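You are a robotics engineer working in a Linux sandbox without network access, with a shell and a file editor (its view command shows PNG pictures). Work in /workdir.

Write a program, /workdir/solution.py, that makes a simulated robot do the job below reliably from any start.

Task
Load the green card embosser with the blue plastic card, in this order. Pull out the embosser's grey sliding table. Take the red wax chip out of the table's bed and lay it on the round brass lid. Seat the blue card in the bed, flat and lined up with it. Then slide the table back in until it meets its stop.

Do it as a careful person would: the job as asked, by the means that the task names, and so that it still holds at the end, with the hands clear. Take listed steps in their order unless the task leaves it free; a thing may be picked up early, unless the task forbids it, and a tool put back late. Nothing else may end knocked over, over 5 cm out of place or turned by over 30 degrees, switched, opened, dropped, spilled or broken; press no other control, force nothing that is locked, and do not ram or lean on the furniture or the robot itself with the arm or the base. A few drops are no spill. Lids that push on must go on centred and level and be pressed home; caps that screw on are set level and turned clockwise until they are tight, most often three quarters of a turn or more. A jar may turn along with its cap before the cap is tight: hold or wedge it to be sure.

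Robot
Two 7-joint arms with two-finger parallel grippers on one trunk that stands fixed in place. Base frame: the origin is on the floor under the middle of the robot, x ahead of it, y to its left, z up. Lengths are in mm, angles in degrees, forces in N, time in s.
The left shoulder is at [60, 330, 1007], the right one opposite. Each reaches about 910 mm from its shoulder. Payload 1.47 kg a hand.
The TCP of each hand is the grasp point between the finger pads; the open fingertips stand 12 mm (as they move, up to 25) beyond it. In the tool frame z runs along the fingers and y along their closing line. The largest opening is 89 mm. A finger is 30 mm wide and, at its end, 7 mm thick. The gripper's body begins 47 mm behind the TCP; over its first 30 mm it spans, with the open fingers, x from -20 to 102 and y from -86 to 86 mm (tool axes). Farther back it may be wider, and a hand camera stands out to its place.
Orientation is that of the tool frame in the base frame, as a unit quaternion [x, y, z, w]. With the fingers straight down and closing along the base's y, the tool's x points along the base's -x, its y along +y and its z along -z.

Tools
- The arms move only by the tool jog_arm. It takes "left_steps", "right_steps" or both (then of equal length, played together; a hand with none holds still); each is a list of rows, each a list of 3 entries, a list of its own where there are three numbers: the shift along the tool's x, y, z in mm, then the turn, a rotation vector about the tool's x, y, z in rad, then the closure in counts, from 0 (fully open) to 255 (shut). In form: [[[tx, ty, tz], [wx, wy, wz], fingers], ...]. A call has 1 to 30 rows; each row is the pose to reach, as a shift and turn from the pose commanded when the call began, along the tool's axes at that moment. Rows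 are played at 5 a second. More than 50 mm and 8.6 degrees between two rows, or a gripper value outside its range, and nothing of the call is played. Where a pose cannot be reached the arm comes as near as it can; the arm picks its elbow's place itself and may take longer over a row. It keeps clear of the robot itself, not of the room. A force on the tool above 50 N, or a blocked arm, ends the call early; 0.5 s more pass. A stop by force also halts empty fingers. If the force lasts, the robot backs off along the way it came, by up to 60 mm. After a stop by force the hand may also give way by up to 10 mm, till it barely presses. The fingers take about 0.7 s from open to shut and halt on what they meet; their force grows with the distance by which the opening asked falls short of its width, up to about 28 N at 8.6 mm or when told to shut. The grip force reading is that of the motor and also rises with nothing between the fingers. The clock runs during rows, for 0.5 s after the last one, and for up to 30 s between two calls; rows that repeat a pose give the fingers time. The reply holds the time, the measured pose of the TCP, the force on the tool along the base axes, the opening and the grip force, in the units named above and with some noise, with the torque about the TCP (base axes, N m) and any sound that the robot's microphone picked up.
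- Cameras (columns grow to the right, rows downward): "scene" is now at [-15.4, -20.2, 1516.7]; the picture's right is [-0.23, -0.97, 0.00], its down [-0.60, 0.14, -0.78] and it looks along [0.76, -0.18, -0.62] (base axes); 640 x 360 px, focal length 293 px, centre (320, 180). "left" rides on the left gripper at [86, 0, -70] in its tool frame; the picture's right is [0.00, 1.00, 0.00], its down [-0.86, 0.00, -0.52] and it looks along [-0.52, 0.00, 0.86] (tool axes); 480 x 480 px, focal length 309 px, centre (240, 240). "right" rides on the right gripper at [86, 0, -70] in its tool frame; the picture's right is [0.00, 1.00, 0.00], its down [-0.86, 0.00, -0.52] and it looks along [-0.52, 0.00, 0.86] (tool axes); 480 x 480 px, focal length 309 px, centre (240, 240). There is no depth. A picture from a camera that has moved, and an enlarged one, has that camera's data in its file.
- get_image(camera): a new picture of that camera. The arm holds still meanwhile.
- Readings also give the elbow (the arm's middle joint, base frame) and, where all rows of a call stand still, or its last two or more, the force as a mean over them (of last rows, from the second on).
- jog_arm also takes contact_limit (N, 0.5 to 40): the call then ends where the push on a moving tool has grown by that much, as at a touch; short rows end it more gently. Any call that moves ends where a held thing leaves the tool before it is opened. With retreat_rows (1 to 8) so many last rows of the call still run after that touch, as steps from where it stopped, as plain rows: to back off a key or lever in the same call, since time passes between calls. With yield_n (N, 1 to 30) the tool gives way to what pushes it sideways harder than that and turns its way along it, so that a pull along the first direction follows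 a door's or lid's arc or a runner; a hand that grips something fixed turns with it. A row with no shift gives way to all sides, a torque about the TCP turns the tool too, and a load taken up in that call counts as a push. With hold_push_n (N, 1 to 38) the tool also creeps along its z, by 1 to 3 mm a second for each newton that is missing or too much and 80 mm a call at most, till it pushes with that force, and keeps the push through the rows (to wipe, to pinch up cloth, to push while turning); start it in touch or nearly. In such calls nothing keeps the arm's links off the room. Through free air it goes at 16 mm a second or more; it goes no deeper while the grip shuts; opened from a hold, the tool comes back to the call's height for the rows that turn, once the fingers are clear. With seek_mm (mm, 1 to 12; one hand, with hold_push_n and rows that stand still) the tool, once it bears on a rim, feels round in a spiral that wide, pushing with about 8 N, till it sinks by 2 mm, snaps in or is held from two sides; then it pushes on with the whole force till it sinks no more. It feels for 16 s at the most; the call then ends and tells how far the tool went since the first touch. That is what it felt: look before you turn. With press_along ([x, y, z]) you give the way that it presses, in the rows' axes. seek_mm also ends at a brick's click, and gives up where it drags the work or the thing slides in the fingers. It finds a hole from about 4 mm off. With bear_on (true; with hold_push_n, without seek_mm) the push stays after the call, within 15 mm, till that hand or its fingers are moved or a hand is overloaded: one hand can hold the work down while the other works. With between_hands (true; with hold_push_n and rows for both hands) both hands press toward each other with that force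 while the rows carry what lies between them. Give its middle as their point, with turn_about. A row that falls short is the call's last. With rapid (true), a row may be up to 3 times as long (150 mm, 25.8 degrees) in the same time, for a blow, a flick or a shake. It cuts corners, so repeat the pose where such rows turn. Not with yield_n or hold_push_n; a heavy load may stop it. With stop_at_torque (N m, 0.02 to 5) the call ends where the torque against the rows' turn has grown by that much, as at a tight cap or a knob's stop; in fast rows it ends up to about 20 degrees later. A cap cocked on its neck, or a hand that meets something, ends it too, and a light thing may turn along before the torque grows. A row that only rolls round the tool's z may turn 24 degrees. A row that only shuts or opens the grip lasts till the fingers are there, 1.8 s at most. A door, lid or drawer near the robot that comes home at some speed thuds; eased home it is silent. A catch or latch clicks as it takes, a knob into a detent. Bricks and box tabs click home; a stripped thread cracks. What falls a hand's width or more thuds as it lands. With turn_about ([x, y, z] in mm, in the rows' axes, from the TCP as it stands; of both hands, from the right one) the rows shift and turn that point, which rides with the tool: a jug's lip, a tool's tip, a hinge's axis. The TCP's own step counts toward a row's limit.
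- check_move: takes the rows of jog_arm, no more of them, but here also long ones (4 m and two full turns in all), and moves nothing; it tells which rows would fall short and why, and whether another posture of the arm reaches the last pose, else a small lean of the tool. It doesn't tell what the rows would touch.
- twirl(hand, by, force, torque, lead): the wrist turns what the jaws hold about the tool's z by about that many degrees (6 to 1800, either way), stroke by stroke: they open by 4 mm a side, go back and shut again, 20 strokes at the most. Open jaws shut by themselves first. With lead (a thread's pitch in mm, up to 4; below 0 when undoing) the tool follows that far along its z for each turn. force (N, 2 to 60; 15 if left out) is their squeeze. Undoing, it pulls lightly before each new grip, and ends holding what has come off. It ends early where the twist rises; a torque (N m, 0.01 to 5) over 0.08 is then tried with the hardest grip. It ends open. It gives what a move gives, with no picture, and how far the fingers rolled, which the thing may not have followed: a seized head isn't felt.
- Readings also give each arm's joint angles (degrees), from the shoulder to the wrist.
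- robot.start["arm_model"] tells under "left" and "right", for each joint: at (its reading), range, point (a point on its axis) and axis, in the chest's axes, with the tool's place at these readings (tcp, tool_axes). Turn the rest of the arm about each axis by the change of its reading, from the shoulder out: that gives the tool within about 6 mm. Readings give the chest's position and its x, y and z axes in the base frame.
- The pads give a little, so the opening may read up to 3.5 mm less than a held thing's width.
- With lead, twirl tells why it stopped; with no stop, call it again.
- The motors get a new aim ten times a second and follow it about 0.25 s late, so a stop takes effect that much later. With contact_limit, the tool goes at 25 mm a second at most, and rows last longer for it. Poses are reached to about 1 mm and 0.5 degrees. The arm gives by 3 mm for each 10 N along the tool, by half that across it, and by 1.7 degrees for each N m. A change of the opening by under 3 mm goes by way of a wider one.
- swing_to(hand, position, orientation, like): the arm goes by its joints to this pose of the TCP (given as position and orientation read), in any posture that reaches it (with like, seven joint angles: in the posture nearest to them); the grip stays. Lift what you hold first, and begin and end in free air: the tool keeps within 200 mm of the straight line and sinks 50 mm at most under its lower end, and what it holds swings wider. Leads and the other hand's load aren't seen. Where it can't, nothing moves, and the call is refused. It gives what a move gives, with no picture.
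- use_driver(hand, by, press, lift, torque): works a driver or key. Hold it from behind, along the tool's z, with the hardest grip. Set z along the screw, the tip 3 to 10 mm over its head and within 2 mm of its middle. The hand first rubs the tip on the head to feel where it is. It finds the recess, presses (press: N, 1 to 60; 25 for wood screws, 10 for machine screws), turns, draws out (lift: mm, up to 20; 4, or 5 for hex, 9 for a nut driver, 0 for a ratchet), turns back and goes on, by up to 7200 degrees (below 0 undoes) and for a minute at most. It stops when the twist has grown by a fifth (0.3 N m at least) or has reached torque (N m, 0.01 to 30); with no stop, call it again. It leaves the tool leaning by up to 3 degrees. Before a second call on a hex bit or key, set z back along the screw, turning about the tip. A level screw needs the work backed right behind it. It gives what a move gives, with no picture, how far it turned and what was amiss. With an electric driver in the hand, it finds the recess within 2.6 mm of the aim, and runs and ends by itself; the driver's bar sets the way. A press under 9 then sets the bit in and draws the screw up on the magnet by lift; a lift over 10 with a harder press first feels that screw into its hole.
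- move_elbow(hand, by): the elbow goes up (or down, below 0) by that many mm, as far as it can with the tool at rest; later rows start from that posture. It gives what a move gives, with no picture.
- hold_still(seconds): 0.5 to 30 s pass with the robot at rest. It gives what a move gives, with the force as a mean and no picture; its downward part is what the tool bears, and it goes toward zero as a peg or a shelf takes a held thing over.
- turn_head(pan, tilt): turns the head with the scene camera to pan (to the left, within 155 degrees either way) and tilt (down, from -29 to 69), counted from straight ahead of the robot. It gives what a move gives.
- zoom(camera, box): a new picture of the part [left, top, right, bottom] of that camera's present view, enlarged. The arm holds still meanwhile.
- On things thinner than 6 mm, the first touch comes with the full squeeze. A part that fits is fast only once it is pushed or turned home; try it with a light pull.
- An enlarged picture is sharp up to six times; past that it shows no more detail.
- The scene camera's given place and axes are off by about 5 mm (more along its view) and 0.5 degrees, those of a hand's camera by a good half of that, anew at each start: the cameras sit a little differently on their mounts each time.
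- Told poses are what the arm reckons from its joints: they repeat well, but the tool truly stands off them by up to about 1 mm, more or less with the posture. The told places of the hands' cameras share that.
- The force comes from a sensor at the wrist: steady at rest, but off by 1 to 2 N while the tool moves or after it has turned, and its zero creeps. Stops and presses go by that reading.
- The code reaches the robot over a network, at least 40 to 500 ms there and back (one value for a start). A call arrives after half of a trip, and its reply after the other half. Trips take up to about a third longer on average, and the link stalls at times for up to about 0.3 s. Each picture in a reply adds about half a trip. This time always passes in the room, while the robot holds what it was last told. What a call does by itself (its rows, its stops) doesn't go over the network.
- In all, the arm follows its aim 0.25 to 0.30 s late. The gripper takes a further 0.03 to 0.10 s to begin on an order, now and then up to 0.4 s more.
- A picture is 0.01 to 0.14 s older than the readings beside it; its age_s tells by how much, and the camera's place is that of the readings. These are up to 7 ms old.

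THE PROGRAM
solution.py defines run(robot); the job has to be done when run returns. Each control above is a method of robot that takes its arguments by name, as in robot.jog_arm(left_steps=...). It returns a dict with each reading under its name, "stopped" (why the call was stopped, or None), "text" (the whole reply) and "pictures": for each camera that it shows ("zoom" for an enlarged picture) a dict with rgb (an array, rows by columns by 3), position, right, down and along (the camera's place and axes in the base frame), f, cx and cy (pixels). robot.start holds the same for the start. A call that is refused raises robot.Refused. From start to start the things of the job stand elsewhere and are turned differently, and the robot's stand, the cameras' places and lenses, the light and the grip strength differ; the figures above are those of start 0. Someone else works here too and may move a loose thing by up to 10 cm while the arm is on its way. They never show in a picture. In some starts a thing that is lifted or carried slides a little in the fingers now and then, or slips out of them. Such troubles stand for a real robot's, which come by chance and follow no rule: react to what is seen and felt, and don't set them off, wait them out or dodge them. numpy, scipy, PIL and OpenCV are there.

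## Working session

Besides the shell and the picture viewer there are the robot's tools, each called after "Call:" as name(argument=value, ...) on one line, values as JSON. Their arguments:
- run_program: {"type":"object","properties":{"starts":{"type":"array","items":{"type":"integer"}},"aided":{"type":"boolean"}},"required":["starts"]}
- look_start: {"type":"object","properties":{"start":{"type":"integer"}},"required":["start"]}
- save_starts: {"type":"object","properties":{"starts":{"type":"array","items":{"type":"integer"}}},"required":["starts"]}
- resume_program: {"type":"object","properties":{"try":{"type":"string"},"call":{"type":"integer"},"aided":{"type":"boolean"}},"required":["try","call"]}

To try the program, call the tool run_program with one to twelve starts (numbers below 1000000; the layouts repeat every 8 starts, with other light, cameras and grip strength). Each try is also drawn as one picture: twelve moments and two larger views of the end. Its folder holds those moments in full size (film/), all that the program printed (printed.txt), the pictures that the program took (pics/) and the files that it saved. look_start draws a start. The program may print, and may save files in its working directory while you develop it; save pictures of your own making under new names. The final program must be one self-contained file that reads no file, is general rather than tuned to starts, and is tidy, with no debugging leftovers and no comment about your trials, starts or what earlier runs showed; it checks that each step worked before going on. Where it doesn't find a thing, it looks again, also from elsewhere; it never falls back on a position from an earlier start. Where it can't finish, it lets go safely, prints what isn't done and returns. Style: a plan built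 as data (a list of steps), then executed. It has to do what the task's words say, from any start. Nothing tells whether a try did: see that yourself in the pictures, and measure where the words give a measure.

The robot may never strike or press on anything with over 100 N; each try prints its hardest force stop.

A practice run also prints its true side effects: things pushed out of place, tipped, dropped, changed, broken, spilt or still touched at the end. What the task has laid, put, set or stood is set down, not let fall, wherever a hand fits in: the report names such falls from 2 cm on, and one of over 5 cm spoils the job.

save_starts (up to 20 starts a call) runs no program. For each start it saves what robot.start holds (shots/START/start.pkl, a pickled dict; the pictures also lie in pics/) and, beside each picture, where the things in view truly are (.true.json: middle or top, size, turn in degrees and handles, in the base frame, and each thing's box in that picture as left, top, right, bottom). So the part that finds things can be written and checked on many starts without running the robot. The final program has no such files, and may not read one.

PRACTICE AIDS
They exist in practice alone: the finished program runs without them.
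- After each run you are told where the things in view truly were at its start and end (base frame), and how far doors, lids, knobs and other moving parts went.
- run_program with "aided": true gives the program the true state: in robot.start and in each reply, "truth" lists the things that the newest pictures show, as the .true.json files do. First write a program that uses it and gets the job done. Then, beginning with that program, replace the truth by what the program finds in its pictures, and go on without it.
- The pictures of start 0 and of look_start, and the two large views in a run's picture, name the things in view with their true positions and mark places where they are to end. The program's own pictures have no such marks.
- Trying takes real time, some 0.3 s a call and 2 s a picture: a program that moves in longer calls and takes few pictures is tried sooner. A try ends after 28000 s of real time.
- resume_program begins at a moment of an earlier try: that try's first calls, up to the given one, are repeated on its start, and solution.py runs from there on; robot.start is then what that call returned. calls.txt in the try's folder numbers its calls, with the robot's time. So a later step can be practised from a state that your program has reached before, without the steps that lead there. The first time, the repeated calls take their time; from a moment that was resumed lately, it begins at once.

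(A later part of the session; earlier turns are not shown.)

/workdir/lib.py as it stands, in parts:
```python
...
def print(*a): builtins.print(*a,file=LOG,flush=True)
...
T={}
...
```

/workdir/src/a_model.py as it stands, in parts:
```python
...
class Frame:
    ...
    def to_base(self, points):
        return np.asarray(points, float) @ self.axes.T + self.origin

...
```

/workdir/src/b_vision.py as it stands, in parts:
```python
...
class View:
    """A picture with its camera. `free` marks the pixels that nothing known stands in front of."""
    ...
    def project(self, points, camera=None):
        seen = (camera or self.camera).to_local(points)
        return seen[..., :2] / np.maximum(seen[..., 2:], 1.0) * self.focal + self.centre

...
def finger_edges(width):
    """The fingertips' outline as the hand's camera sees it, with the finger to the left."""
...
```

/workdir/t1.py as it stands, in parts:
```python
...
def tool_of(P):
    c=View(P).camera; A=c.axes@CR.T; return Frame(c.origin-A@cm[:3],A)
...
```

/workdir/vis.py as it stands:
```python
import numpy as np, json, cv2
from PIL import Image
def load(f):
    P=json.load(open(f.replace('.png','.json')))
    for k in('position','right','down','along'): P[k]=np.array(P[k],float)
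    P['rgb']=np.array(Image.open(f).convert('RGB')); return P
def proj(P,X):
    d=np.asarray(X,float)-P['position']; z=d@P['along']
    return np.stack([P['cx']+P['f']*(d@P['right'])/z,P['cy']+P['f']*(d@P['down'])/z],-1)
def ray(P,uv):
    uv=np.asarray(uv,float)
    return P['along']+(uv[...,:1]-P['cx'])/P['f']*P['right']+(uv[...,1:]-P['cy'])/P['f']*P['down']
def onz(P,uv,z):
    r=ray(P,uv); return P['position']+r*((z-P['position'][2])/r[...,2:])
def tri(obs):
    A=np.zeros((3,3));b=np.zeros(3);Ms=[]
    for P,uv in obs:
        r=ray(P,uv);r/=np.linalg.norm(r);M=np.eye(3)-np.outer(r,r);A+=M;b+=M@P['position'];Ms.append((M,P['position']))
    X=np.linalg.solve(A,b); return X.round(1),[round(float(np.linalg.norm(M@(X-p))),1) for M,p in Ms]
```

```bash
cd /workdir && cat src/b_vision.py && cat t1.py
```

```text
# ---------------------------------------------------------------- seeing

class View:
    """A picture with its camera. `free` marks the pixels that nothing known stands in front of."""

    def __init__(self, picture, mount=(0.0,) * 6):
        axes = np.array([picture["right"], picture["down"], picture["along"]], float).T
        self.camera = Frame(picture["position"], axes).moved(np.array(mount))
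        self.focal = picture["f"]
        self.centre = np.array([picture["cx"], picture["cy"]]) - 0.5
        self.rgb = cv2.GaussianBlur(np.asarray(picture["rgb"], np.float32), (0, 0), 0.7)
        self.free = np.zeros(self.rgb.shape[:2], np.uint8)
        self.free[3:-3, 3:-3] = 1

    def project(self, points, camera=None):
        seen = (camera or self.camera).to_local(points)
        return seen[..., :2] / np.maximum(seen[..., 2:], 1.0) * self.focal + self.centre

    def at_height(self, pixels, z):
        """Where the rays through these pixels meet the level z."""
        flat = (np.asarray(pixels, float) - self.centre) / self.focal
        rays = flat @ self.camera.axes[:, :2].T + self.camera.axes[:, 2]
        return self.camera.origin + rays * (z - self.camera.origin[2]) / np.minimum(rays[..., 2:], -1e-3)

    def scale(self, point):
        """Pixels to the millimetre at this point."""
        return self.focal / max(self.camera.to_local(point)[2], 1.0)

    def hide(self, blocks, frame):
        for block in blocks:
            points = frame.to_base(corners(block))
            if self.camera.to_local(points)[:, 2].min() > 5:
                hull = cv2.convexHull(np.round(self.project(points)).astype(np.int32))
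                cv2.fillConvexPoly(self.free, hull, 0)

    def shows(self, points):
        return sample(self.free, self.project(points), order=0) > 0

    def darkness(self):
        return -np.sqrt(self.rgb.mean(2))

    def colour(self, weights):
        """A mix of red, green and blue, as a share of the brightness."""
        return self.rgb @ np.array(weights, np.float32) / (self.rgb.sum(2) + 30)


def sample(image, pixels, order=1):
    return map_coordinates(image, [pixels[..., 1], pixels[..., 0]], order=order, mode="nearest")


def along(edges, count=8):
    share = (np.arange(count)[:, None] + 0.5) / count
    return (edges[:, :1] * (1 - share) + edges[:, 1:] * share).reshape(-1, edges.shape[-1])


def edge_samples(lines, count=8):
    """Points on lines in a picture, and the normals that point to the lines' right."""
    way = unit(lines[:, 1] - lines[:, 0] + 1e-9)
    return along(lines, count), np.repeat(way[:, ::-1] * [-1, 1], count, 0)


def contrast(view, image, lines, reach):
    """How much higher the image is to the left of the lines than to their right."""
    points, normals = edge_samples(lines)
    step = sample(image, points - reach * normals) - sample(image, points + reach * normals)
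    return np.mean(np.clip(step, -2, 2) * sample(view.free, points, order=0))


def fit_edges(view, image, draw, slack, scale, spans, least_step):
    """Fit a model to the edges at which `image` falls from left to right.

    draw(change) gives the model's lines in the picture, slack the expected size of each change
    and spans the distances to search over, one for each round. Returns the change, the share of
    the visible outline that lies on an edge, and the share of the outline that is visible.
    """
    change = np.zeros(len(slack))
    for span in spans:
        points, normals = edge_samples(draw(change))
        offsets = np.arange(-span * scale - 2, span * scale + 2.01, 0.25)
        probes = points[:, None] + offsets[:, None] * normals[:, None]
        fall = -12 * gaussian_filter1d(sample(image, probes), 3, order=1, mode="nearest")
        fall *= sample(view.free, probes, order=0)
        best = (fall * (1 - 0.4 * (offsets / offsets[-1]) ** 2)).argmax(1)
        rows = np.arange(len(best))
        visible = sample(view.free, points, order=0) > 0
        found = visible & (fall[rows, best] > least_step)

        def misses(trial):
            return ((along(draw(trial)) - probes[rows, best]) * normals).sum(1) * found / scale

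        change = least_squares(lambda trial: np.r_[misses(trial), 0.3 * trial / slack], change,
                               loss="cauchy", f_scale=span / 4, max_nfev=15).x
    close = found & (np.abs(misses(change)) < 0.6 + 0.6 / scale)
    return change, close.sum() / max(visible.sum(), 1), visible.mean()


def blobs(mask, least):
    """The convex outlines of a mask's patches, the largest first."""
    mask = cv2.morphologyEx(mask.astype(np.uint8), cv2.MORPH_OPEN, np.ones((3, 3), np.uint8))
    found = cv2.findContours(mask, cv2.RETR_EXTERNAL, cv2.CHAIN_APPROX_NONE)[0]
    found = sorted((c for c in found if cv2.contourArea(c) > least), key=cv2.contourArea, reverse=True)
    return [cv2.convexHull(c)[:, 0].astype(np.float32) for c in found[:12]]


def fit_outline(view, hull, shape, guess, slack):
    """Fit a convex shape to a patch's outline. Returns its frame and the mean miss in mm."""
    angles = np.linspace(0, 2 * np.pi, 32, endpoint=False)
    ways = np.c_[np.cos(angles), np.sin(angles)]
    extent = hull @ ways.T
    cut = sample(cv2.erode(view.free, np.ones((7, 7), np.uint8)), hull[extent.argmax(0)], order=0) == 0
    scale = view.scale(guess.origin)

    def pose(change):
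        spin = Rotation.from_rotvec(change[3:] * slack[3:], degrees=True).as_matrix()
        return Frame(guess.origin + change[:3] * slack[:3], spin @ guess.axes)

    def misses(change):
        over = ((view.project(pose(change).to_base(shape)) @ ways.T).max(0) - extent.max(0) - 0.5) / scale
        return np.where(cut & (over > 0), 0.02 * over, over)

    change = least_squares(lambda trial: np.r_[np.arcsinh(misses(trial)), trial], np.zeros(6), max_nfev=25).x
    return pose(change), np.abs(misses(change)).mean()


def finger_edges(width):
    """The fingertips' outline as the hand's camera sees it, with the finger to the left."""
    y, z = width / 2, tip_length(width)
    edges = np.array([[(-FP[0], y, z - 28), (-FP[0], y, z - 5)],
                      [(-10, y, z - FP[1]), (10, y, z - FP[1])],
                      [(15, y + 3, z - FP[2]), (15, y + 5.5, z - FP[2])],
                      [(15, y + FP[3], z - 3), (15, y + FP[3], z - 12)]])
    return np.vstack([edges * [1, -1, 1], edges[:, ::-1]])


FP = [15., 1., 0., 6.5]


def find_mount(view, tool, width):
    """How the hand's camera sits off its told place, from where it sees the fingertips."""
    edges, dark = tool.to_base(finger_edges(width)), view.darkness()

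    def draw(change):
        return view.project(edges, view.camera.moved(change))

    steps = np.arange(-10.0, 10.1, 2)
    trials = [np.r_[x, y, 1.5 * z, 0, 0, 0] for x, y, z in product(steps, repeat=3)]
    start = max(trials, key=lambda trial: contrast(view, dark, draw(trial), 5))
    change, match, _ = fit_edges(view, dark, lambda trial: draw(start + trial), np.array([9, 9, 9, 0.05, 0.05, 0.5]),
                                 view.scale(tool.origin), (3, 1.5, 0.8), 0.7)
    return start + change if match > 0.8 else None


def embosser_guesses(view):
    """Rough frames of things that are green where the embosser is, the likeliest first."""
    green = np.clip(np.minimum(view.colour((-1, 1, 0)), view.colour((0, 1, -1))) / 0.02, -0.5, 1)
    green[view.rgb.max(2) > 1.1 * np.median(view.rgb.max(2))] = -0.5
    inside = [(x, y, PLATE_Z) for x in range(-35, 101, 15) for y in (-82, 82)]
    inside += [(x, y, PLATE_Z) for x in (85, 110) for y in (-62, -45, 45, 62)]
    inside += [(x, y, 170) for x in range(-15, 106, 30) for y in (-15, 15)]
    outside = [(x, y, 0) for x in (-30, 0, 30) for y in (-45, -30, 30, 45)]
    outside += [(x, y, COUNTER_Z) for x in range(-60, 121, 30) for y in (-108, 108)]
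    outside += [(-92, y, COUNTER_Z) for y in range(-90, 91, 30)]
    outside += [(x, y, 150) for x in (-15, 30, 75) for y in (-55, 55)]
    marks = np.array(inside + outside, float)
    weights = np.r_[np.full(len(inside), 1 / len(inside)), np.full(len(outside), -1 / len(outside))]

    def score(trials):
        points = marks @ turn("z", trials[:, 3:]).transpose(0, 2, 1) + trials[:, None, :3]
        return sample(green, view.project(points)) @ weights

    rng = np.random.default_rng(0)
    pixels = np.argwhere(green > 0.6)[:, ::-1]
    if not len(pixels):
        return []
    count = 30000
    spots = view.at_height(rng.choice(pixels, count), rng.uniform(650, 1150, (count, 1)))
    yaws = rng.uniform(-50, 50, (count, 1))
    trials = np.c_[spots - np.einsum("nij,nj->ni", turn("z", yaws), rng.choice(marks[:20], count)), yaws]
    trials = trials[np.abs(np.hypot(trials[:, 0], trials[:, 1]) - 750) < 400]
    trials = trials[np.argsort(-score(trials))] if len(trials) else trials
    guesses = []
    while len(trials) >= 2 and len(guesses) < 4:
        apart = np.linalg.norm(view.project(trials[:, :3]) - view.project(trials[0, :3]), axis=1)
        near = apart < 120 * view.scale(trials[0, :3])
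        best, trials = trials[near][:30], trials[~near]
        for jitter in 10 * 0.8 ** np.arange(12):
            a, b, c = (rng.choice(best, 400) for _ in range(3))
            pool = np.vstack([best, a + 0.7 * (b - c) + rng.normal(0, jitter, a.shape) * [1, 1, 1, 0.5]])
            best = pool[np.argsort(-score(pool))[:30]]
        guesses.append((score(best[:1])[0], Frame(best[0, :3], turn("z", best[0, 3]))))
    return [frame for merit, frame in sorted(guesses, key=lambda guess: -guess[0]) if merit > 0.5]


def plate_edges(eye):
    """The base plate's outline seen from `eye`, in the embosser's frame, the plate to the left."""
    front = COUNTER_Z if eye[0] < PLATE_FRONT else PLATE_Z
    edges = []
    for side in (1, -1):
        y, z = side * PLATE_SIDE, COUNTER_Z if side * eye[1] > PLATE_SIDE else PLATE_Z
        half = [[(PLATE_BACK, side * 45, PLATE_Z), (PLATE_BACK, side * 72, PLATE_Z)],
                [(120, y, z), (60, y, z)], [(60, y, z), (0, y, z)], [(0, y, z), (-64, y, z)],
                [(PLATE_FRONT, side * 90, front), (PLATE_FRONT, side * 70, front)]]
        edges += [edge[::side] for edge in half]
    return np.array(edges, float)


def table_edges(eye, slide):
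    """Edges of the table's handle and rim in the embosser's frame, the darker side to the left."""
    bar, across = BAR - [slide, 0, 0], np.array([0.0, 1.0, 0.0])
    far = unit(np.cross(across, eye - bar)) * BAR_RADIUS
    back = np.array([RIM_HALF[0] - slide, 0, RIM_Z])
    runs = [(bar - far, 43, 0), (bar - far, 0, -43), (bar + far, -43, -29), (bar + far, 29, 43),
            (back, 55, 28), (back, -28, -55)]
    return np.array([(point + a * across, point + b * across) for point, a, b in runs])


def fit_embosser(view, guess, spans):
    """The embosser's frame and how far its table is out, or None if the picture disagrees."""
    dark, scale = view.darkness(), view.scale(guess.origin)
    eye = guess.to_local(view.camera.origin)

    def frame_at(change):
        return guess.moved(np.r_[change[:3], 0, 0, change[3]])

    def draw(change, edges):
        return view.project(frame_at(change).to_base(edges))

    plate = plate_edges(eye)
    rough = fit_edges(view, dark, lambda trial: draw(trial, plate), np.array([3, 3, 3, 1]) * spans[0],
                      scale, spans, 0.7)[0]
    slide = max(np.arange(-3.0, TRAVEL + 4),
                key=lambda out: contrast(view, dark, draw(rough, table_edges(eye, out)), 1 + scale))
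    change, match, seen = fit_edges(
        view, dark, lambda trial: draw(rough + trial[:4], np.vstack([plate, table_edges(eye, slide + trial[4])])),
        np.full(5, 10.0), scale, spans[-1:], 0.5)
    return (frame_at(rough + change[:4]), slide + change[4]) if match > 0.62 and seen > 0.5 else None


def refine_card(view, guess, spans):
    """The frame of the card's upper face from its edges, and the share of them that was found."""
    blue = view.rgb[..., 2] - view.rgb[..., 0]
    outline = loop(np.stack([CARD_CORNERS, loop(CARD_CORNERS).mean(1)], 1).reshape(-1, 3))
    change, match, seen = fit_edges(view, blue, lambda trial: view.project(guess.moved(trial).to_base(outline)),
                                    np.full(6, 10.0), view.scale(guess.origin), spans, 6.0)
    return guess.moved(change), match * seen


def find_card(view, counter):
    """The card's frame, lying flat or leaning on something over this counter, or None."""
    blue = view.colour((-1, 0, 1)) * (view.colour((-0.45, 1, -0.55)) > 0) * view.free
    best, best_match = None, 0.55
    for level in (0.08, 0.05, 0.11):
        for hull in blobs(blue > level, 150):
            flat = view.at_height(hull, counter + 15)[:, :2].astype(np.float32)
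            middle, size, yaw = cv2.minAreaRect(flat)
            if not (45 < max(size) < 150 and 20 < min(size) < 90):
                continue
            axes = turn("z", yaw if size[0] > size[1] else yaw + 90)
            fits = [fit_outline(view, hull, CARD_CORNERS, Frame([*middle, counter + 15], axes @ turn("xy", tip)),
                                np.array([100, 100, 20, 40, 40, 100]))
                    for tip in ((0, 0), (30, 0), (-30, 0), (0, 25), (0, -25))]
            for rough, miss in sorted(fits, key=lambda fit: fit[1])[:3]:
                card, match = refine_card(view, rough, (4, 2, 1))
                heights = card.to_base(CARD_CORNERS)[:, 2] - counter
                leeway = 0.04 * np.linalg.norm(card.origin - view.camera.origin)
                match -= 0.001 * card.slope + 0.02 * miss
                if match > best_match and -leeway < heights.min() < 35 + leeway:
                    best, best_match = card, match
        if best_match > 0.85:
            break
    return best


def find_chip(view, ground):
    """The chip's frame, flat or on its side, or None. ground(view, pixel) tells what it lies on."""
    red = view.colour((1, -2, 1)) * (view.colour((1, 0, -1)) > 0.12) * view.free
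    best, best_miss = None, 1.3
    for hull in blobs(red > 0.3, 40) + blobs(red > 0.2, 40):
        middle = (hull.min(0) + hull.max(0)) / 2
        floor = ground(view, middle)
        if not 120 < cv2.contourArea(hull) / view.scale(view.at_height(middle, floor)) ** 2 < 1100:
            continue
        rests = [(CHIP_HEIGHT, turn("z", yaw)) for yaw in range(0, 180, 45)]
        rests += [(CHIP_WIDTH, turn("ZXZ", [yaw, 90, CHIP_FACE])) for yaw in range(0, 360, 60)]
        for height, axes in rests:
            guess = Frame(view.at_height(middle, floor + height / 2), axes)
            chip, miss = fit_outline(view, hull, CHIP_CORNERS, guess, np.array([50, 50, 1, 1, 1, 200]))
            miss += 0.15 * (height == CHIP_WIDTH)
            if miss < best_miss:
                best, best_miss = chip, miss
    return best


def find_lid(view, counter):
    """The middle of the lid's top, or None: a brass-coloured circle of the lid's size."""
    top, pitch = counter + LID_HEIGHT, 1.5
    rows, columns = view.free.shape
    middle = view.at_height((columns / 2, rows / 2), top)
    steps = np.arange(-400, 400, pitch)
    grid = middle + np.stack(np.meshgrid(steps, steps, [0.0]), -1)[:, :, 0]
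    pixels = view.project(grid).astype(np.float32)
    plan = cv2.GaussianBlur(np.log(cv2.remap(view.rgb, pixels, None, cv2.INTER_LINEAR) + 10), (0, 0), 0.8)
    free = cv2.erode(cv2.remap(view.free, pixels, None, cv2.INTER_NEAREST), np.ones((5, 5), np.uint8))
    slope = (cv2.Sobel(plan, -1, 1, 0) + 1j * cv2.Sobel(plan, -1, 0, 1)) / 8
    grain = (slope ** 2).sum(2) / ((np.abs(slope) ** 2).sum(2) + 0.03 ** 2) * free

    near = np.arange(-30, 31) * pitch
    offsets = near + 1j * near[:, None]
    ring = np.exp(-((np.abs(offsets) - LID_RADIUS) / 1.5) ** 2)
    face = np.abs(offsets) < LID_RADIUS - 4

    def mean(image, weights, total):
        return cv2.filter2D(image.astype(np.float32), -1, (weights / total.sum()).astype(np.float32))

    radial = ring * np.exp(2j * np.angle(offsets))
    seen = mean(free, ring, ring)
    roundness = (mean(grain.real, radial.real, ring) + mean(grain.imag, radial.imag, ring)) / np.maximum(seen, 0.55)
    red, green, blue = plan.transpose(2, 0, 1)
    brass = (green - blue > 0.2) & (red > green - 0.03) & (red - green < 0.6) & (free > 0)
    roundness[mean(brass, face, face) < 0.55 * mean(free, face, face)] = 0
    best = np.unravel_index(roundness.argmax(), roundness.shape)
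    return Frame(grid[best]) if roundness[best] > 0.5 else None


import glob,re,pickle,time,sys
from vis import load
from stats import Eof
exec(open('src/a_model.py').read()+open('src/b_vision.py').read())
np.set_printoptions(precision=1,suppress=True,linewidth=200)
P0=pickle.load(open('shots/0/start.pkl','rb'))
cs=[]
for s in range(36):
    d=pickle.load(open(f'shots/{s}/start.pkl','rb'))
    for h in('left','right'):
        T=Frame(d[h+'_position'],Rotation.from_quat(d[h+'_orientation']).as_matrix()); c=View(d['pictures'][h]).camera
        cs.append(np.r_[T.to_local(c.origin),Rotation.from_matrix(T.axes.T@c.axes).as_rotvec()])
cm=np.mean(cs,0); CR=Rotation.from_rotvec(cm[3:]).as_matrix()
def tool_of(P):
    c=View(P).camera; A=c.axes@CR.T; return Frame(c.origin-A@cm[:3],A)
def hv(f,m,w,E):
    P=load(f); v=View(P,m); v.hide(finger_blocks(w)+WRIST_BLOCKS[:1],tool_of(P)); v.hide(PRESS_BLOCKS,Frame(E)); return v
if __name__=='__main__':
  print(cm.round(4).tolist(),np.std(cs,0).round(4).tolist())
  cams=pickle.load(open('cams.pkl','rb'))
  if len(sys.argv)>1: FP[:]=map(float,sys.argv[1:])
  for r in sorted(glob.glob('runs/00[56]*')):
    s=int(re.search(r'start(\d+)',r).group(1));E=Eof(s); fs=sorted(glob.glob(r+'/pics/*.png'))
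    zs=[i for i,f in enumerate(fs) if 'zoom' in f]
    print('==',r)
    for zi,sl,kind in[(1,0,'e'),(2,95,'e'),(4,0,'card')]:
        P=load(fs[zs[zi]-1]); m=find_mount(View(P),tool_of(P),88.8)
        if m is None: print('no mount'); continue
        o=[]
        for f in fs[zs[zi]-1:zs[zi]+1]:
            v=hv(f,m,88.8,E)
            if kind=='e':
                x=fit_embosser(v,Frame(E+[5,-4,6],turn('z',2)),(12,6,3,1.5)); o+=[x and np.r_[x[0].origin-E,x[0].yaw,x[1]]]
            else:
                x=find_card(v,900); o+=[x and np.r_[x.origin-E-[-110,-250,.8],wrap(x.yaw,180),x.slope]]
        print(kind,m[[0,1,2,5]],*o)
```

```bash
cd /workdir && cat lib.py && cat ex1.py && cat vis.py stats.py mont.py lg.sh
```

```text
import numpy as np, pickle, builtins
LOG=open('log.txt','w')
def print(*a): builtins.print(*a,file=LOG,flush=True)
from scipy.spatial.transform import Rotation as Rot
FLIP = np.diag([1.,-1,-1])
def frame(a):
    return Rot.from_euler('ZXY',[a[0],a[2],-a[1]],degrees=True).as_matrix()@FLIP
def tipz(w): return np.sqrt(55**2-(w/2-9)**2)-30.04
def cnt(w): return int(round(np.clip(255*(1-w/89),0,255)))
class Arm:
    def __init__(s, robot, hand):
        s.r, s.h = robot, hand
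        s.last = robot.start; s.a=np.array([-90. if hand=='left' else 90,0,0])
        s.sync(); s.w = 89
    def sync(s):
        s.p = np.array(s.last[s.h+'_position'], float)
        h,t,l = Rot.from_matrix(Rot.from_quat(s.last[s.h+'_orientation']).as_matrix()@FLIP).as_euler('ZXY',degrees=True)
        s.a=np.array([s.a[0]+(h-s.a[0]+180)%360-180,-l,t])
    def move(s, p=None, a=None, w=None, mm=40, deg=7.5, hold=0, **kw):
        p = s.p if p is None else np.array(p, float); a = s.a if a is None else np.array(a,float); w = s.w if w is None else w
        if p is not s.p: s.sync()
        n = max(1, int(np.ceil(max(np.linalg.norm(p-s.p)/mm, np.linalg.norm(a-s.a)/deg))))
        if n+hold > 30:
            s.move((s.p+p)/2, (s.a+a)/2, w, mm, deg, **kw)
            if s.last['stopped']: return s.last
            return s.move(p, a, w, mm, deg, hold, **kw)
        R=frame(s.a)
        rows=[[(R.T@(p-s.p)*k/n).tolist(), Rot.from_matrix(R.T@frame(s.a+(a-s.a)*k/n)).as_rotvec().tolist(), cnt(w)] for k in range(1,n+1)]
        rows += [rows[-1]]*hold
        s.last = s.r.jog_arm(**{s.h+'_steps': rows}, **kw)
        s.p, s.a, s.w = p, a, w
        m = np.array(s.last[s.h+'_position'])
        e = np.degrees(Rot.from_matrix(Rot.from_quat(s.last[s.h+'_orientation']).as_matrix() @ frame(a).T).as_rotvec())
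        print(s.h[0], 'to', p.round(1), 'err', (m-p).round(1), e.round(1), 'F', s.last[s.h+'_wrist_force'], 'T', s.last[s.h+'_torque'], 'w', s.last[s.h+'_gripper_width'], s.last[s.h+'_grasp_force'], 'q', np.round(s.last[s.h+'_joint angles']).astype(int), 't', s.last['clock'], s.last['stopped'] or '', {k:v for k,v in s.last.items() if 'sound' in k or 'heard' in k} or '')
        if s.last['stopped']: s.sync()
        return s.last
    def at(s, X, a, off, **kw):
        return s.move(np.array(X)-frame(a)@np.array(off,float), a, **kw)
def px(P, X):
    d = np.array(X)-P['position']; z = d@P['along']
    return P['cx']+P['f']*(d@P['right'])/z, P['cy']+P['f']*(d@P['down'])/z, z
T={}
def shot(robot, cam, X=None, size=200):
    r=robot.get_image(camera=cam); P = r['pictures'][cam]
    for t in r.get('truth',[]): T[t['name']]=t
    if X is not None:
        u,v,z = px(P,X); h = max(40, P['f']*size/2/z); H,W=P['rgb'].shape[:2]; hh=h*H/W
        u=np.clip(u,h,W-h); v=np.clip(v,hh,H-hh)
        robot.zoom(camera=cam, box=[int(u-h),int(v-hh),int(u+h),int(v+hh)])
def run(robot):
    L, Rr = Arm(robot,'left'), Arm(robot,'right')
    for t in robot.start['truth']: T[t['name']]=t
    E=np.array(T['card embosser bed']['top']); Z=np.array([0,0,1.]); far=E[0]>850
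    def show(n): print('   TRUE',{k:v for k,v in T[n].items() if k in('name','centre','yaw','tilt','now')})
    L.move([400,330,1150],[0,30,0]); Rr.move([400,-330,1150],[0,30,0])
    robot.turn_head(pan=0,tilt=38); shot(robot,'scene',E,500); shot(robot,'left'); shot(robot,'right')
    L.move(E+[-130,0,130],[0,35,0]); shot(robot,'left',E,260)
    H=E+[-77,0,2]; a=[-90,0,32]; off=[0,0,tipz(11)-6]; d=frame(a)[:,2]
    L.at(H-d*70,a,off); shot(robot,'left')
    L.at(H-d*25,a,off,w=26,hold=2)
    L.at(H,a,off,mm=5,contact_limit=8); shot(robot,'left')
    L.move(w=0,hold=2)
    L.at(H+[-50,0,0],a,off,mm=5,contact_limit=15)
    r=L.at(H+[-102,0,0],a,off,mm=3,contact_limit=12); print(r['text'])
    L.move(hold=2)
    L.move(w=26,hold=1)
    L.move(L.p-d*70); shot(robot,'left'); show('card embosser table')
    B=E+[-95,0,0]
    L.move(B+[-30,0,110],[0,40,0],w=89); shot(robot,'left',B,200)
    A=L; a=[-34.5,30,0]
    if far:
        L.move([400,330,1150],[0,30,0]); A=Rr; a=[34.5,32,0]
    C=np.array(T['dye chip']['centre']); show('dye chip')
    off=[-15,0,tipz(18)]; f=np.array([np.cos(np.radians(a[0])),np.sin(np.radians(a[0])),0])
    G=C-f*3; G[2]=E[2]+1.5
    A.at(G+Z*100-f*20,a,off,w=40); A.at(G+Z*40,a,off); shot(robot,A.h,C,80)
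    A.at(G,a,off,mm=5,contact_limit=6)
    A.move(w=10,hold=2); shot(robot,A.h)
    A.at(G+Z*30,a,off,mm=10); shot(robot,A.h); show('dye chip'); show('brass lid')
    D=np.array(T['brass lid']['centre'])-f*3; D[2]=911
    A.at(D+Z*40,a,off,mm=20); shot(robot,A.h); show('brass lid')
    D=np.array(T['brass lid']['centre'])-f*3; D[2]=911
    A.at(D+Z*10,a,off,mm=10)
    A.at(D-Z*3,a,off,mm=1.5,contact_limit=3)
    A.move(w=40,hold=1)
    A.at(D+Z*80,a,off); shot(robot,A.h); show('dye chip')
    shot(robot,'scene')
    K=np.array(T['prepaid gift card']['centre']); lean=45 if far else 38; tilt=-11 if far else 0
    a=[0,lean,0]; off=[-15,0,tipz(54)]
    A.at(K+Z*80,a,off,w=89); shot(robot,A.h,K,130); show('prepaid gift card')
    K=np.array(T['prepaid gift card']['centre'])
    A.at(K+Z*20,a,off,w=66)
    A.at(K-Z*5.5,a,off,mm=5,contact_limit=6)
    A.move(w=58); A.move(w=48,hold=2); shot(robot,A.h); show('prepaid gift card')
    A.at(K+Z*30,a,off,mm=10); shot(robot,A.h); show('prepaid gift card')
    a=[90 if far else -90,lean,tilt]
    a2=[a[0],lean,-12 if far else 12]
    A.at(B+[-50,0,35],a2,off,mm=20)
    A.at(B+[0,0,20],a2,off,mm=15); shot(robot,A.h); show('prepaid gift card')
    A.at(B+[0,0,10],a,off,mm=15)
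    A.at(B+[0,0,-3],a,off,mm=2,contact_limit=3); shot(robot,A.h); show('prepaid gift card'); shot(robot,'scene',B,400)
    A.move(A.p+Z*.7)
    A.move(w=60,hold=1); shot(robot,A.h); show('prepaid gift card')
    A.at(B+[0,0,10],a,off,mm=10);A.at(B+[-20,0,20],a2,off,mm=10); shot(robot,A.h)
    A.at(B+[-80,0,80],a2,off)
    if far: Rr.move([400,-330,1150],[0,30,0])
    a=[-90,0,32]; off=[0,0,tipz(11)-6]; H=H+[-T['card embosser table']['now'],0,0]
    L.at(H-d*70,a,off,w=26); shot(robot,'left')
    L.at(H-d*25,a,off); L.at(H,a,off,mm=5,contact_limit=8); L.move(w=0,hold=2)
    L.at(H+[85,0,0],a,off,mm=5,contact_limit=15)
    L.at(H+[102,0,0],a,off,mm=1.5,contact_limit=8)
    L.move(w=26,hold=1); L.move(L.p-d*70); shot(robot,'left'); show('card embosser table'); show('prepaid gift card')
    L.move(E+[-130,0,130],[0,35,0],w=89); shot(robot,'left',E,260)
    L.move([400,330,1150],[0,30,0])
import numpy as np, json, cv2
from PIL import Image
def load(f):
    P=json.load(open(f.replace('.png','.json')))
    for k in('position','right','down','along'): P[k]=np.array(P[k],float)
    P['rgb']=np.array(Image.open(f).convert('RGB')); return P
def proj(P,X):
    d=np.asarray(X,float)-P['position']; z=d@P['along']
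    return np.stack([P['cx']+P['f']*(d@P['right'])/z,P['cy']+P['f']*(d@P['down'])/z],-1)
def ray(P,uv):
    uv=np.asarray(uv,float)
    return P['along']+(uv[...,:1]-P['cx'])/P['f']*P['right']+(uv[...,1:]-P['cy'])/P['f']*P['down']
def onz(P,uv,z):
    r=ray(P,uv); return P['position']+r*((z-P['position'][2])/r[...,2:])
def tri(obs):
    A=np.zeros((3,3));b=np.zeros(3);Ms=[]
    for P,uv in obs:
        r=ray(P,uv);r/=np.linalg.norm(r);M=np.eye(3)-np.outer(r,r);A+=M;b+=M@P['position'];Ms.append((M,P['position']))
    X=np.linalg.solve(A,b); return X.round(1),[round(float(np.linalg.norm(M@(X-p))),1) for M,p in Ms]
from vis import *
import glob,re,colorsys,collections
ES={0:(820,170),2:(870,20),3:(870,20)}
def Eof(s): return np.array([*ES.get(s%8,(770,120)),924.])
if __name__=='__main__':
  out=collections.defaultdict(list)
  pts=dict(card=[-110,-228,1],card2=[-110,-272,1],lid=[-160,-150,-13],chip=[-4,0,13],plate=[0,-82,-19],plate2=[80,-55,-19],head=[10,0,170],lab=[-70,-400,22],wood=[-30,-170,-24],bed=[-20,-35,0])
  fs=glob.glob('shots/*/pics/*.png')+[f for f in glob.glob('runs/00[56]*/pics/*.png') if int(f.split('/')[-1][:3])<14]
  for f in fs:
    s=int(re.search(r'(?:shots/|start)(\d+)',f).group(1));P=load(f);H,W=P['rgb'].shape[:2]
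    for n,o in pts.items():
        u,v=proj(P,Eof(s)+o).astype(int)
        if 2<u<W-2 and 2<v<H-2:
            r=4 if n in('card','card2','chip','plate') else 1
            c=P['rgb'][max(v-r,0):v+r+1,max(u-r,0):u+r+1].reshape(-1,3).astype(float)+1
            key={'card':(c[:,2]-c[:,0]),'card2':(c[:,2]-c[:,0]),'chip':c[:,0]+c[:,2]-2*c[:,1],'plate':c[:,1]-c[:,0]}.get(n)
            if key is not None: c=c[np.argsort(-key)[:10]]
            c=np.median(c,0); h,sa,va=colorsys.rgb_to_hsv(*c); out[n].append((h*360,sa,va))
  for n,v in out.items():
    v=np.array(v); 
    if n=='chip': v[:,0]=(v[:,0]+180)%360-180
    m=np.median(v[v[:,1]>.15,0]); k=(abs(v[:,0]-m)<45)&(v[:,1]>.1)
    print(n,k.sum(),len(v),*[np.percentile(v[k,i],[0,5,50,95,100]).round(2 if i==1 else 0) for i in range(3)])
import sys
from PIL import Image, ImageDraw
import os
cols=int(sys.argv[1]); sc=float(sys.argv[2]); fs=sys.argv[3:]
ims=[Image.open(f).convert('RGB') for f in fs]
ims=[i.resize((int(i.width*sc),int(i.height*sc)),Image.LANCZOS) for i in ims]
w=max(i.width for i in ims);h=max(i.height for i in ims)
W=Image.new('RGB',(w*cols,h*((len(ims)+cols-1)//cols)))
for k,i in enumerate(ims):
    ImageDraw.Draw(i).text((2,2),fs[k].replace('runs/','').replace('pics/',''),fill=(255,255,0))
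    W.paste(i,((k%cols)*w,(k//cols)*h))
W.save('/tmp/m.png')
sed -e 's/the force on the tool changed.*got/CONTACT/' -e 's/  */ /g' -e 's/q \[.*\] t [0-9.]*//' -e 's/stopped in.*hand)//' -e 's/the held thing.*/LEFT/' -e "s/^r to \[[^]]* \([0-9.]*\) *\] err/z \1 err/" $(ls -d runs/* | tail -1)/log.txt
```

View /workdir/start0/pics/000_scene.png

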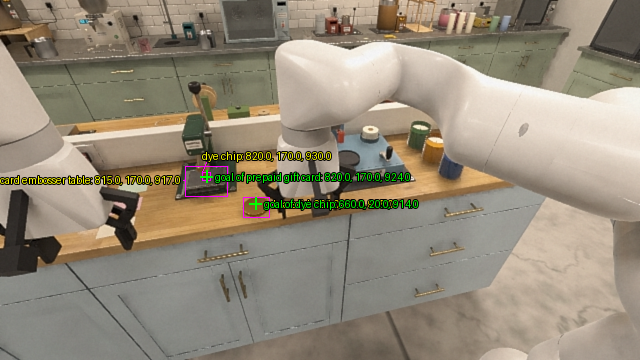

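```bash
cd /workdir && ls runs; ls runs/006_start1 runs/006_start1/pics | grep -v json | tr '\n' ' '; python mont.py 6 0.6 $(ls runs/006_start1/pics/*.png | head -30); nproc; python -c "import cv2,scipy,numpy;print(cv2.__version__,scipy.__version__,numpy.__version__)"
```

```text
002_start4
003_start4
004_start3
005_start0
005_start2
006_start1
006_start3
006_start5
006_start6
006_start7
006_start8
008_start5
009_start5
runs/006_start1: calls.txt film film.png log.txt pics printed.txt solution.py  runs/006_start1/pics: 000_left.png 000_right.png 000_scene.png 006_scene.png 007_zoom.png 008_left.png 009_right.png 011_left.png 013_zoom.png 016_left.png 019_left.png 028_left.png 031_left.png 032_zoom.png 036_left.png 037_zoom.png 041_left.png 043_left.png 046_left.png 052_left.png 053_scene.png 055_left.png 056_zoom.png 062_left.png 065_left.png 069_left.png 072_left.png 073_scene.png 074_zoom.png 077_left.png 081_left.png 084_left.png 094_left.png 097_left.png 098_zoom.png 2
4.12.0 1.16.1 2.3.5
```

View /tmp/m.png

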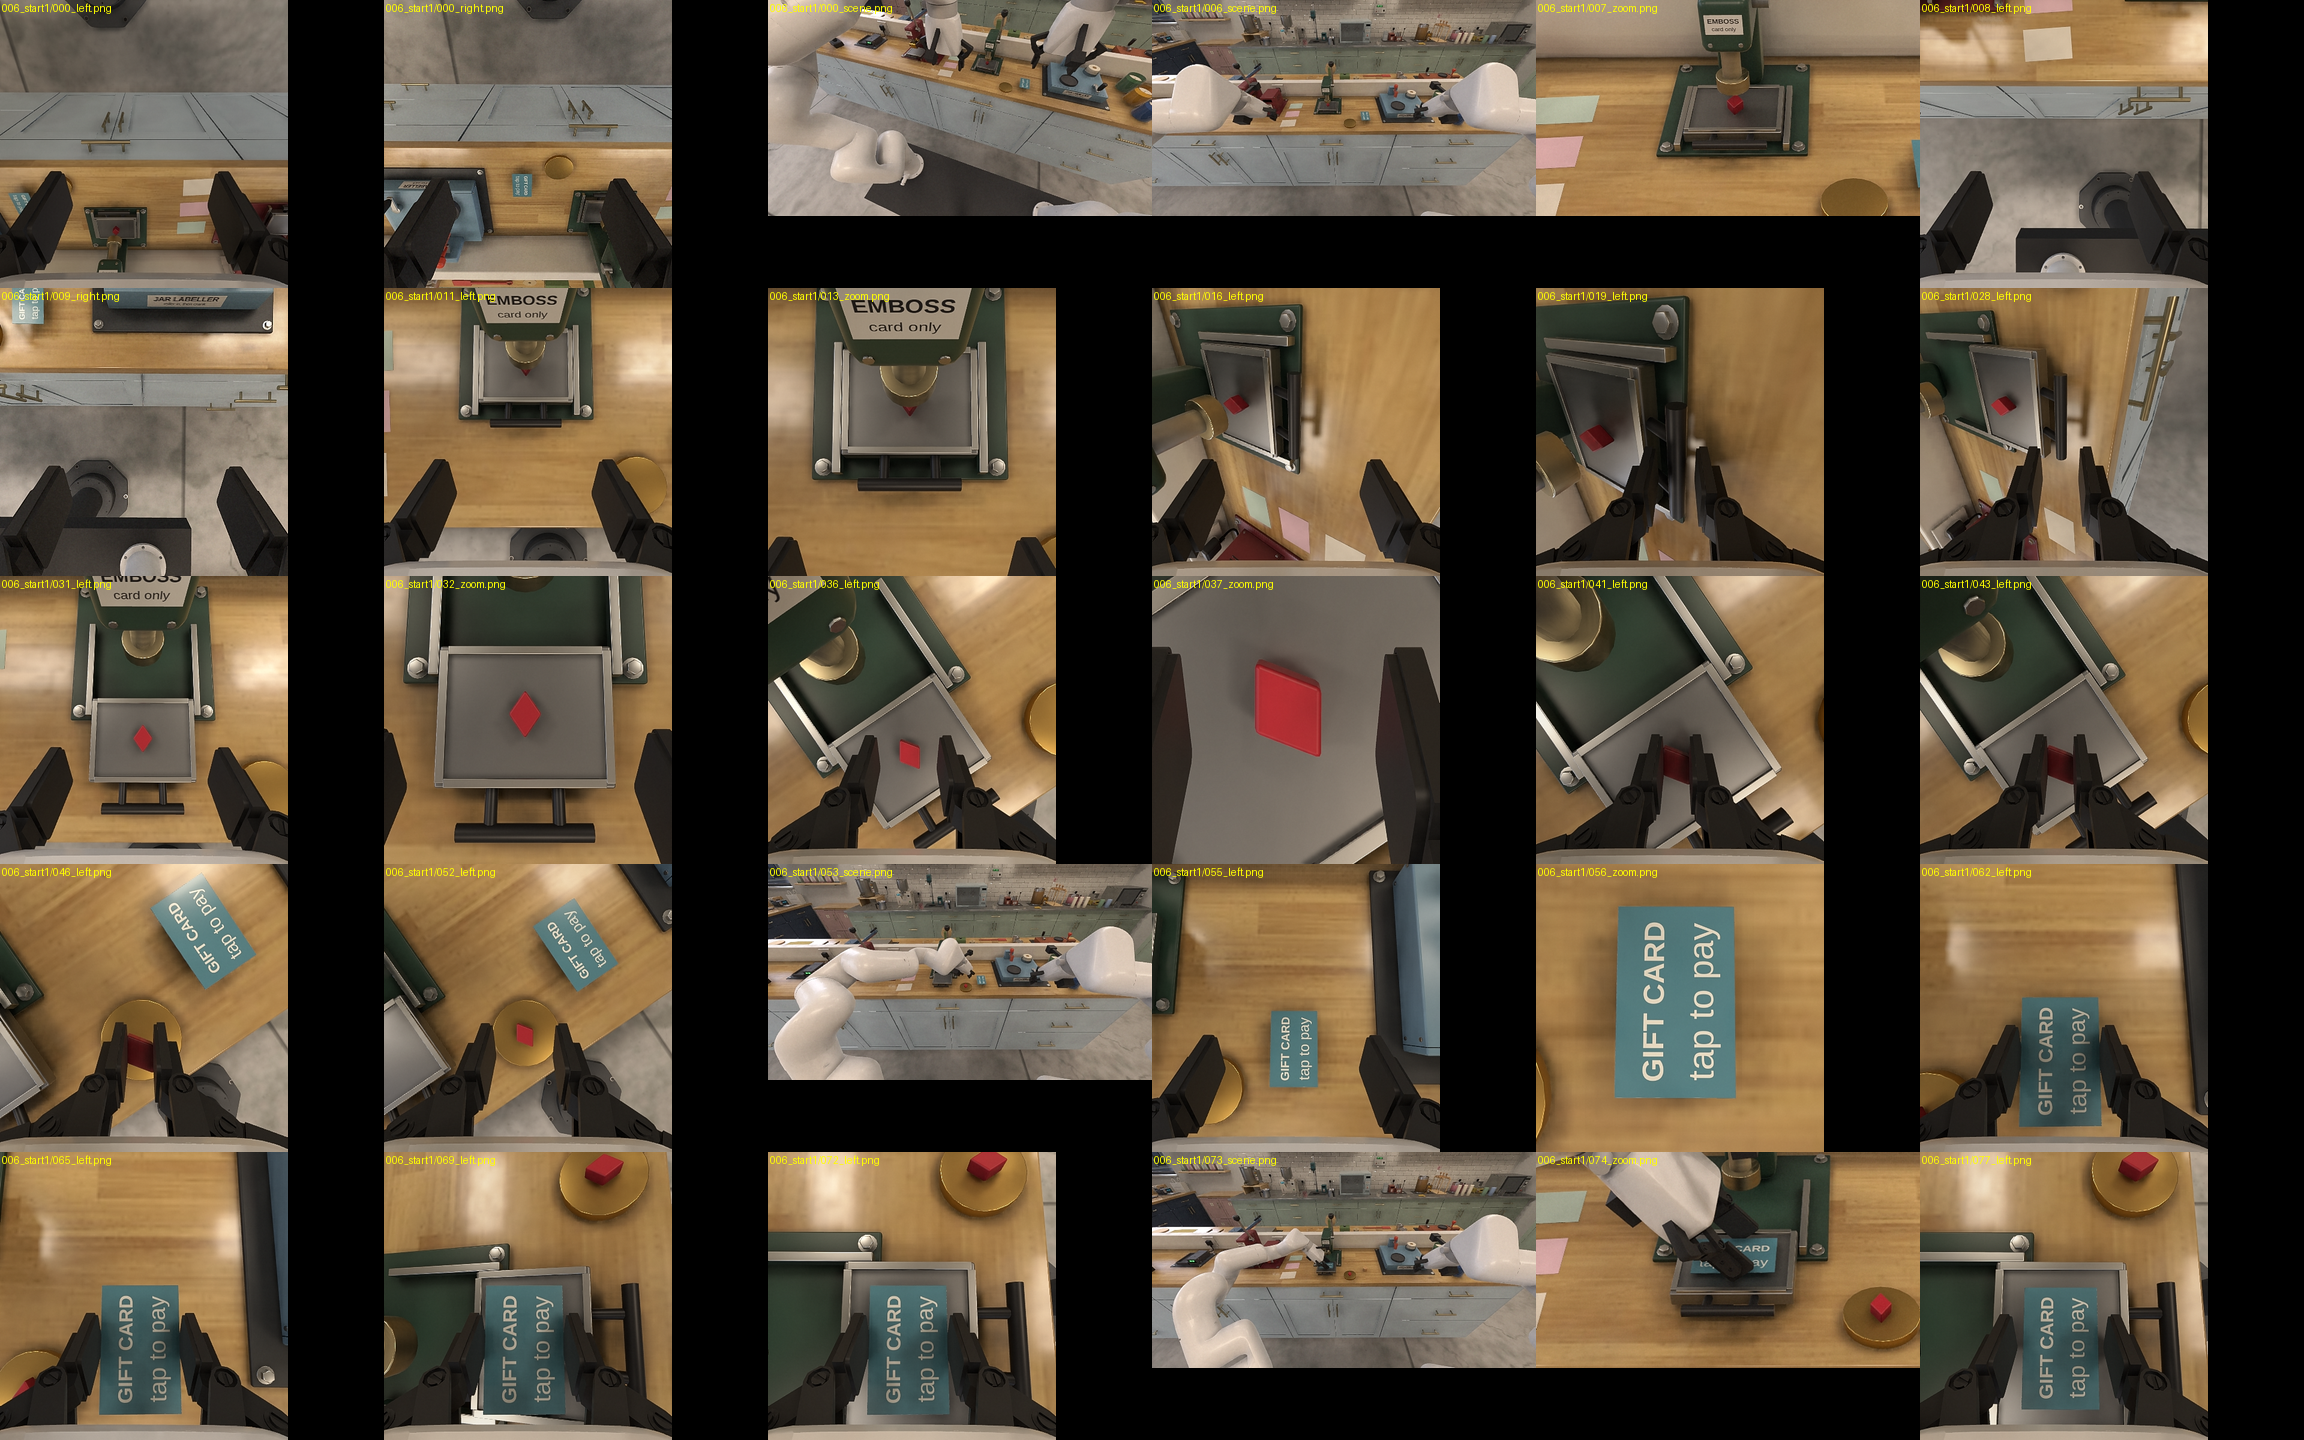

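```bash
cd /workdir && cat cal.py && python -c "
import pickle,numpy as np
np.set_printoptions(precision=2,suppress=True,linewidth=200)
c=pickle.load(open('cams.pkl','rb'))
for k,v in c.items(): print(k,v)
" && cat runs/006_start1/pics/011_left.json && python t1.py
```

```text
# offline: fit camera mount errors + embosser dimensions to pictures with known truth
import glob,re,pickle
from vis import *
from stats import Eof
from scipy.ndimage import map_coordinates, gaussian_filter1d
from scipy.optimize import least_squares
from scipy.spatial.transform import Rotation as Rot
D=dict(px0=-70,px1=125,py=93,pz=-19,hx=-77,hz=2,hr=5.5,hy=45,rx=47,ry=59,rz=3)
keys=list(D)
def cam(P,e):
    A=np.array([P['right'],P['down'],P['along']]); return P['position']+A.T@e[:3], Rot.from_rotvec(np.radians(e[3:])).as_matrix()@A
def pj(P,e,X):
    o,A=cam(P,e); d=(X-o)@A.T; return d[...,:2]/d[...,2:]*P['f']+[P['cx']-.5,P['cy']-.5]
def segs(d,o,s,kind):
    d=dict(zip(keys,d)); S=[]
    if kind=='card':
        c=np.array([-110,-250,.8]); q=[c+[a*42.8,b*27,0] for a,b in[(1,1),(1,-1),(-1,-1),(-1,1)]]
        return np.array([(q[i],q[i-1]) for i in range(4)])
    zf=d['pz'] if o[0]>d['px0'] else -24
    for g in(1,-1):
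        S+=[((-60,g*d['py'],d['pz']),(115,g*d['py'],d['pz'])),((d['px0'],g*66,zf),(d['px0'],g*90,zf)),((d['px1'],g*66,d['pz']),(d['px1'],g*74,d['pz']))]
        S+=[((-s-40,g*d['ry'],d['rz']),(-s+40,g*d['ry'],d['rz']))]
        c=np.array([d['hx']-s,0,d['hz']]); v=c-o; v[1]=0; v/=np.linalg.norm(v); n=np.array([v[2],0,-v[0]])*d['hr']*g
        if s>0 or n[0]<0: S+=[(c+n+[0,28,0],c+n+[0,44,0]),(c+n-[0,28,0],c+n-[0,44,0])]
        S+=[(c+[-3,g*d['hy'],4],c+[0,g*d['hy'],5])]
    if s>0: S+=[((d['rx']-s,-50,d['rz']),(d['rx']-s,50,d['rz']))]
    return np.array(S,float)
t=np.linspace(.08,.92,10)[None,:,None]
def pts(S): return (S[:,:1]*(1-t)+S[:,1:]*t).reshape(-1,3), np.repeat(S[:,1]-S[:,0],10,0)
if __name__=='__main__':
  obs=[];cams=[]
  for r in sorted(glob.glob('runs/006*')):
    s=int(re.search(r'start(\d+)',r).group(1));E=Eof(s); fs=sorted(glob.glob(r+'/pics/*.png'))
    zs=[i for i,f in enumerate(fs) if 'zoom' in f]
    for zi,sl,kind in[(1,0,'e'),(2,95,'e'),(4,0,'card'),(6,0,'e')]:
        key=(r,fs[zs[zi]-1].split('_')[-1][:-4])
        if key not in cams: cams.append(key)
        for f in fs[zs[zi]-1:zs[zi]+1]: obs.append((load(f),cams.index(key),E,sl,kind))
  x=np.r_[list(D.values()),np.zeros(6*len(cams))]; n0=len(D)
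  for span in(6,3,1.5,1):
    M=[]
    for P,ci,E,sl,kind in obs:
        e=x[n0+6*ci:n0+6*ci+6]; X,T=pts(segs(x[:n0],P['position']-E,sl,kind)); X=X+E
        p=pj(P,e,X); tt=pj(P,e,X+T*.01)-p; tt/=np.linalg.norm(tt,axis=1)[:,None]; n=tt[:,::-1]*[1,-1]
        sc=P['f']/((X-P['position'])@P['along']).mean(); off=np.arange(-span*sc-1,span*sc+1,.25)
        q=p[:,None]+off[None,:,None]*n[:,None]
        g=np.sqrt(sum(gaussian_filter1d(map_coordinates(P['rgb'][...,c].astype(float),[q[...,1],q[...,0]],order=1),3,order=1)**2 for c in range(3)))
        k=g.argmax(1); ok=(p>8).all(1)&(p<472).all(1)&(k>0)&(k<len(off)-1)
        M.append((q[np.arange(len(k)),k],n*ok[:,None]/sc))
    def res(x):
        out=[(x[:n0]-list(D.values()))/10,(x[n0:].reshape(-1,6)/[8,8,8,1,1,1]).ravel()]
        for (P,ci,E,sl,kind),(q,n) in zip(obs,M):
            X,_=pts(segs(x[:n0],P['position']-E,sl,kind)); out.append(((pj(P,x[n0+6*ci:n0+6*ci+6],X+E)-q)*n).sum(1))
        return np.concatenate(out)
    x=least_squares(res,x,loss='cauchy',f_scale=span/5,max_nfev=12).x; print(span,np.median(abs(res(x))))
  print(dict(zip(keys,x[:n0].round(2).tolist())))
  for c,e in zip(cams,x[n0:].reshape(-1,6)): print(c,e.round(2))
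  pickle.dump(dict(zip(cams,x[n0:].reshape(-1,6))),open('cams.pkl','wb'))
('runs/006_start1', 'left') [ 2.66  3.8  -2.13 -0.09  0.1   0.1 ]
('runs/006_start3', 'left') [ 1.01 -1.41 -1.42 -0.45 -0.01  0.03]
('runs/006_start3', 'right') [ 0.02 -1.92 -9.58 -0.03  0.02  0.27]
('runs/006_start5', 'left') [-0.88  1.59 -0.53 -0.59 -0.12 -0.1 ]
('runs/006_start6', 'left') [-0.37 -2.26 -0.21 -0.38 -0.02  0.31]
('runs/006_start7', 'left') [ 0.82  1.24  4.22 -0.16  0.31  0.19]
('runs/006_start8', 'left') [ 0.16 -3.07 -3.37  0.5  -0.19  0.06]
{"position": [670.0, 119.6, 1161.2], "right": [-0.0014, -1.0, -0.0003], "down": [-0.998, 0.0014, -0.0634], "along": [0.0634, 0.0002, -0.998], "f": 308.9, "cx": 240.0, "cy": 240.0, "age_s": 0.035}[86.2399, 0.0382, -69.5026, -0.4259, -0.4259, 1.5285] [0.5551, 0.4292, 0.5645, 0.0013, 0.0012, 0.001]
== runs/005_start0
no mount
e [-3.7 -0.2 -4.9 -0.1] [ 1.1 -0.5  0.6  0.1 95.2] None
no mount
== runs/005_start2
no mount
no mount
card [-0.9 -4.6  1.3 -0.2] [ 0.6  0.8 -1.2  0.1  0.3] [ 0.6  0.8 -1.2  0.2  0.2]
== runs/006_start1
no mount
e [ 2.4  3.1 -0.3 -0.1] [ 1.1 -0.4 -0.4 -0.1 95.2] None
card [ 2.4  3.  -1.9 -0.1] [ 0.3 -0.1 -0.1 -0.   0.4] [ 0.4 -0.1 -0.3  0.   0.2]
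== runs/006_start3
no mount
no mount
card [ 0.7 -2.4 -5.9 -0.2] [ 1.3 -0.7 -3.6 -0.1  0.3] [ 1.3 -0.7 -3.8 -0.   0.3]
== runs/006_start5
no mount
no mount
no mount
== runs/006_start6
no mount
e [ 0.4 -3.3  1.1 -0.1] [ 0.  -0.6  0.1 -0.1 95. ] None
no mount
== runs/006_start7
no mount
no mount
no mount
== runs/006_start8
no mount
no mount
card [ 0.5 -1.1 -0.8  0. ] [ 0.   0.5 -0.4  0.   1. ] [-0.   0.6 -0.9  0.   0.3]
```

```bash
cd /workdir && cat > t2.py <<'EOF'
from t1 import *
cams=pickle.load(open('cams.pkl','rb'))
ims=[]
for r,h in [('runs/006_start1','left'),('runs/006_start5','left')]:
    fs=sorted(glob.glob(r+'/pics/*.png')); zs=[i for i,f in enumerate(fs) if 'zoom' in f]
    P=load(fs[zs[2]-1]); m=cams[(r,h)]*[1,1,1,-1,-1,-1]; v=View(P,m); T=tool_of(P)
    k=5; im=cv2.resize((255*(P['rgb']/255.)**.55).astype(np.uint8),None,fx=k,fy=k,interpolation=cv2.INTER_CUBIC)
    for e in v.project(T.to_base(finger_edges(88.8))):
        a,b=np.round((e+.5)*k-.5).astype(int); cv2.line(im,tuple(a),tuple(b),(0,255,0),1)
    ims.append(np.hstack([im[270*k:430*k,0:150*k],im[270*k:430*k,330*k:]]))
cv2.imwrite('/tmp/m.png',np.vstack(ims)[...,::-1])
EOF
python t2.py
```

```text
(no output)
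```

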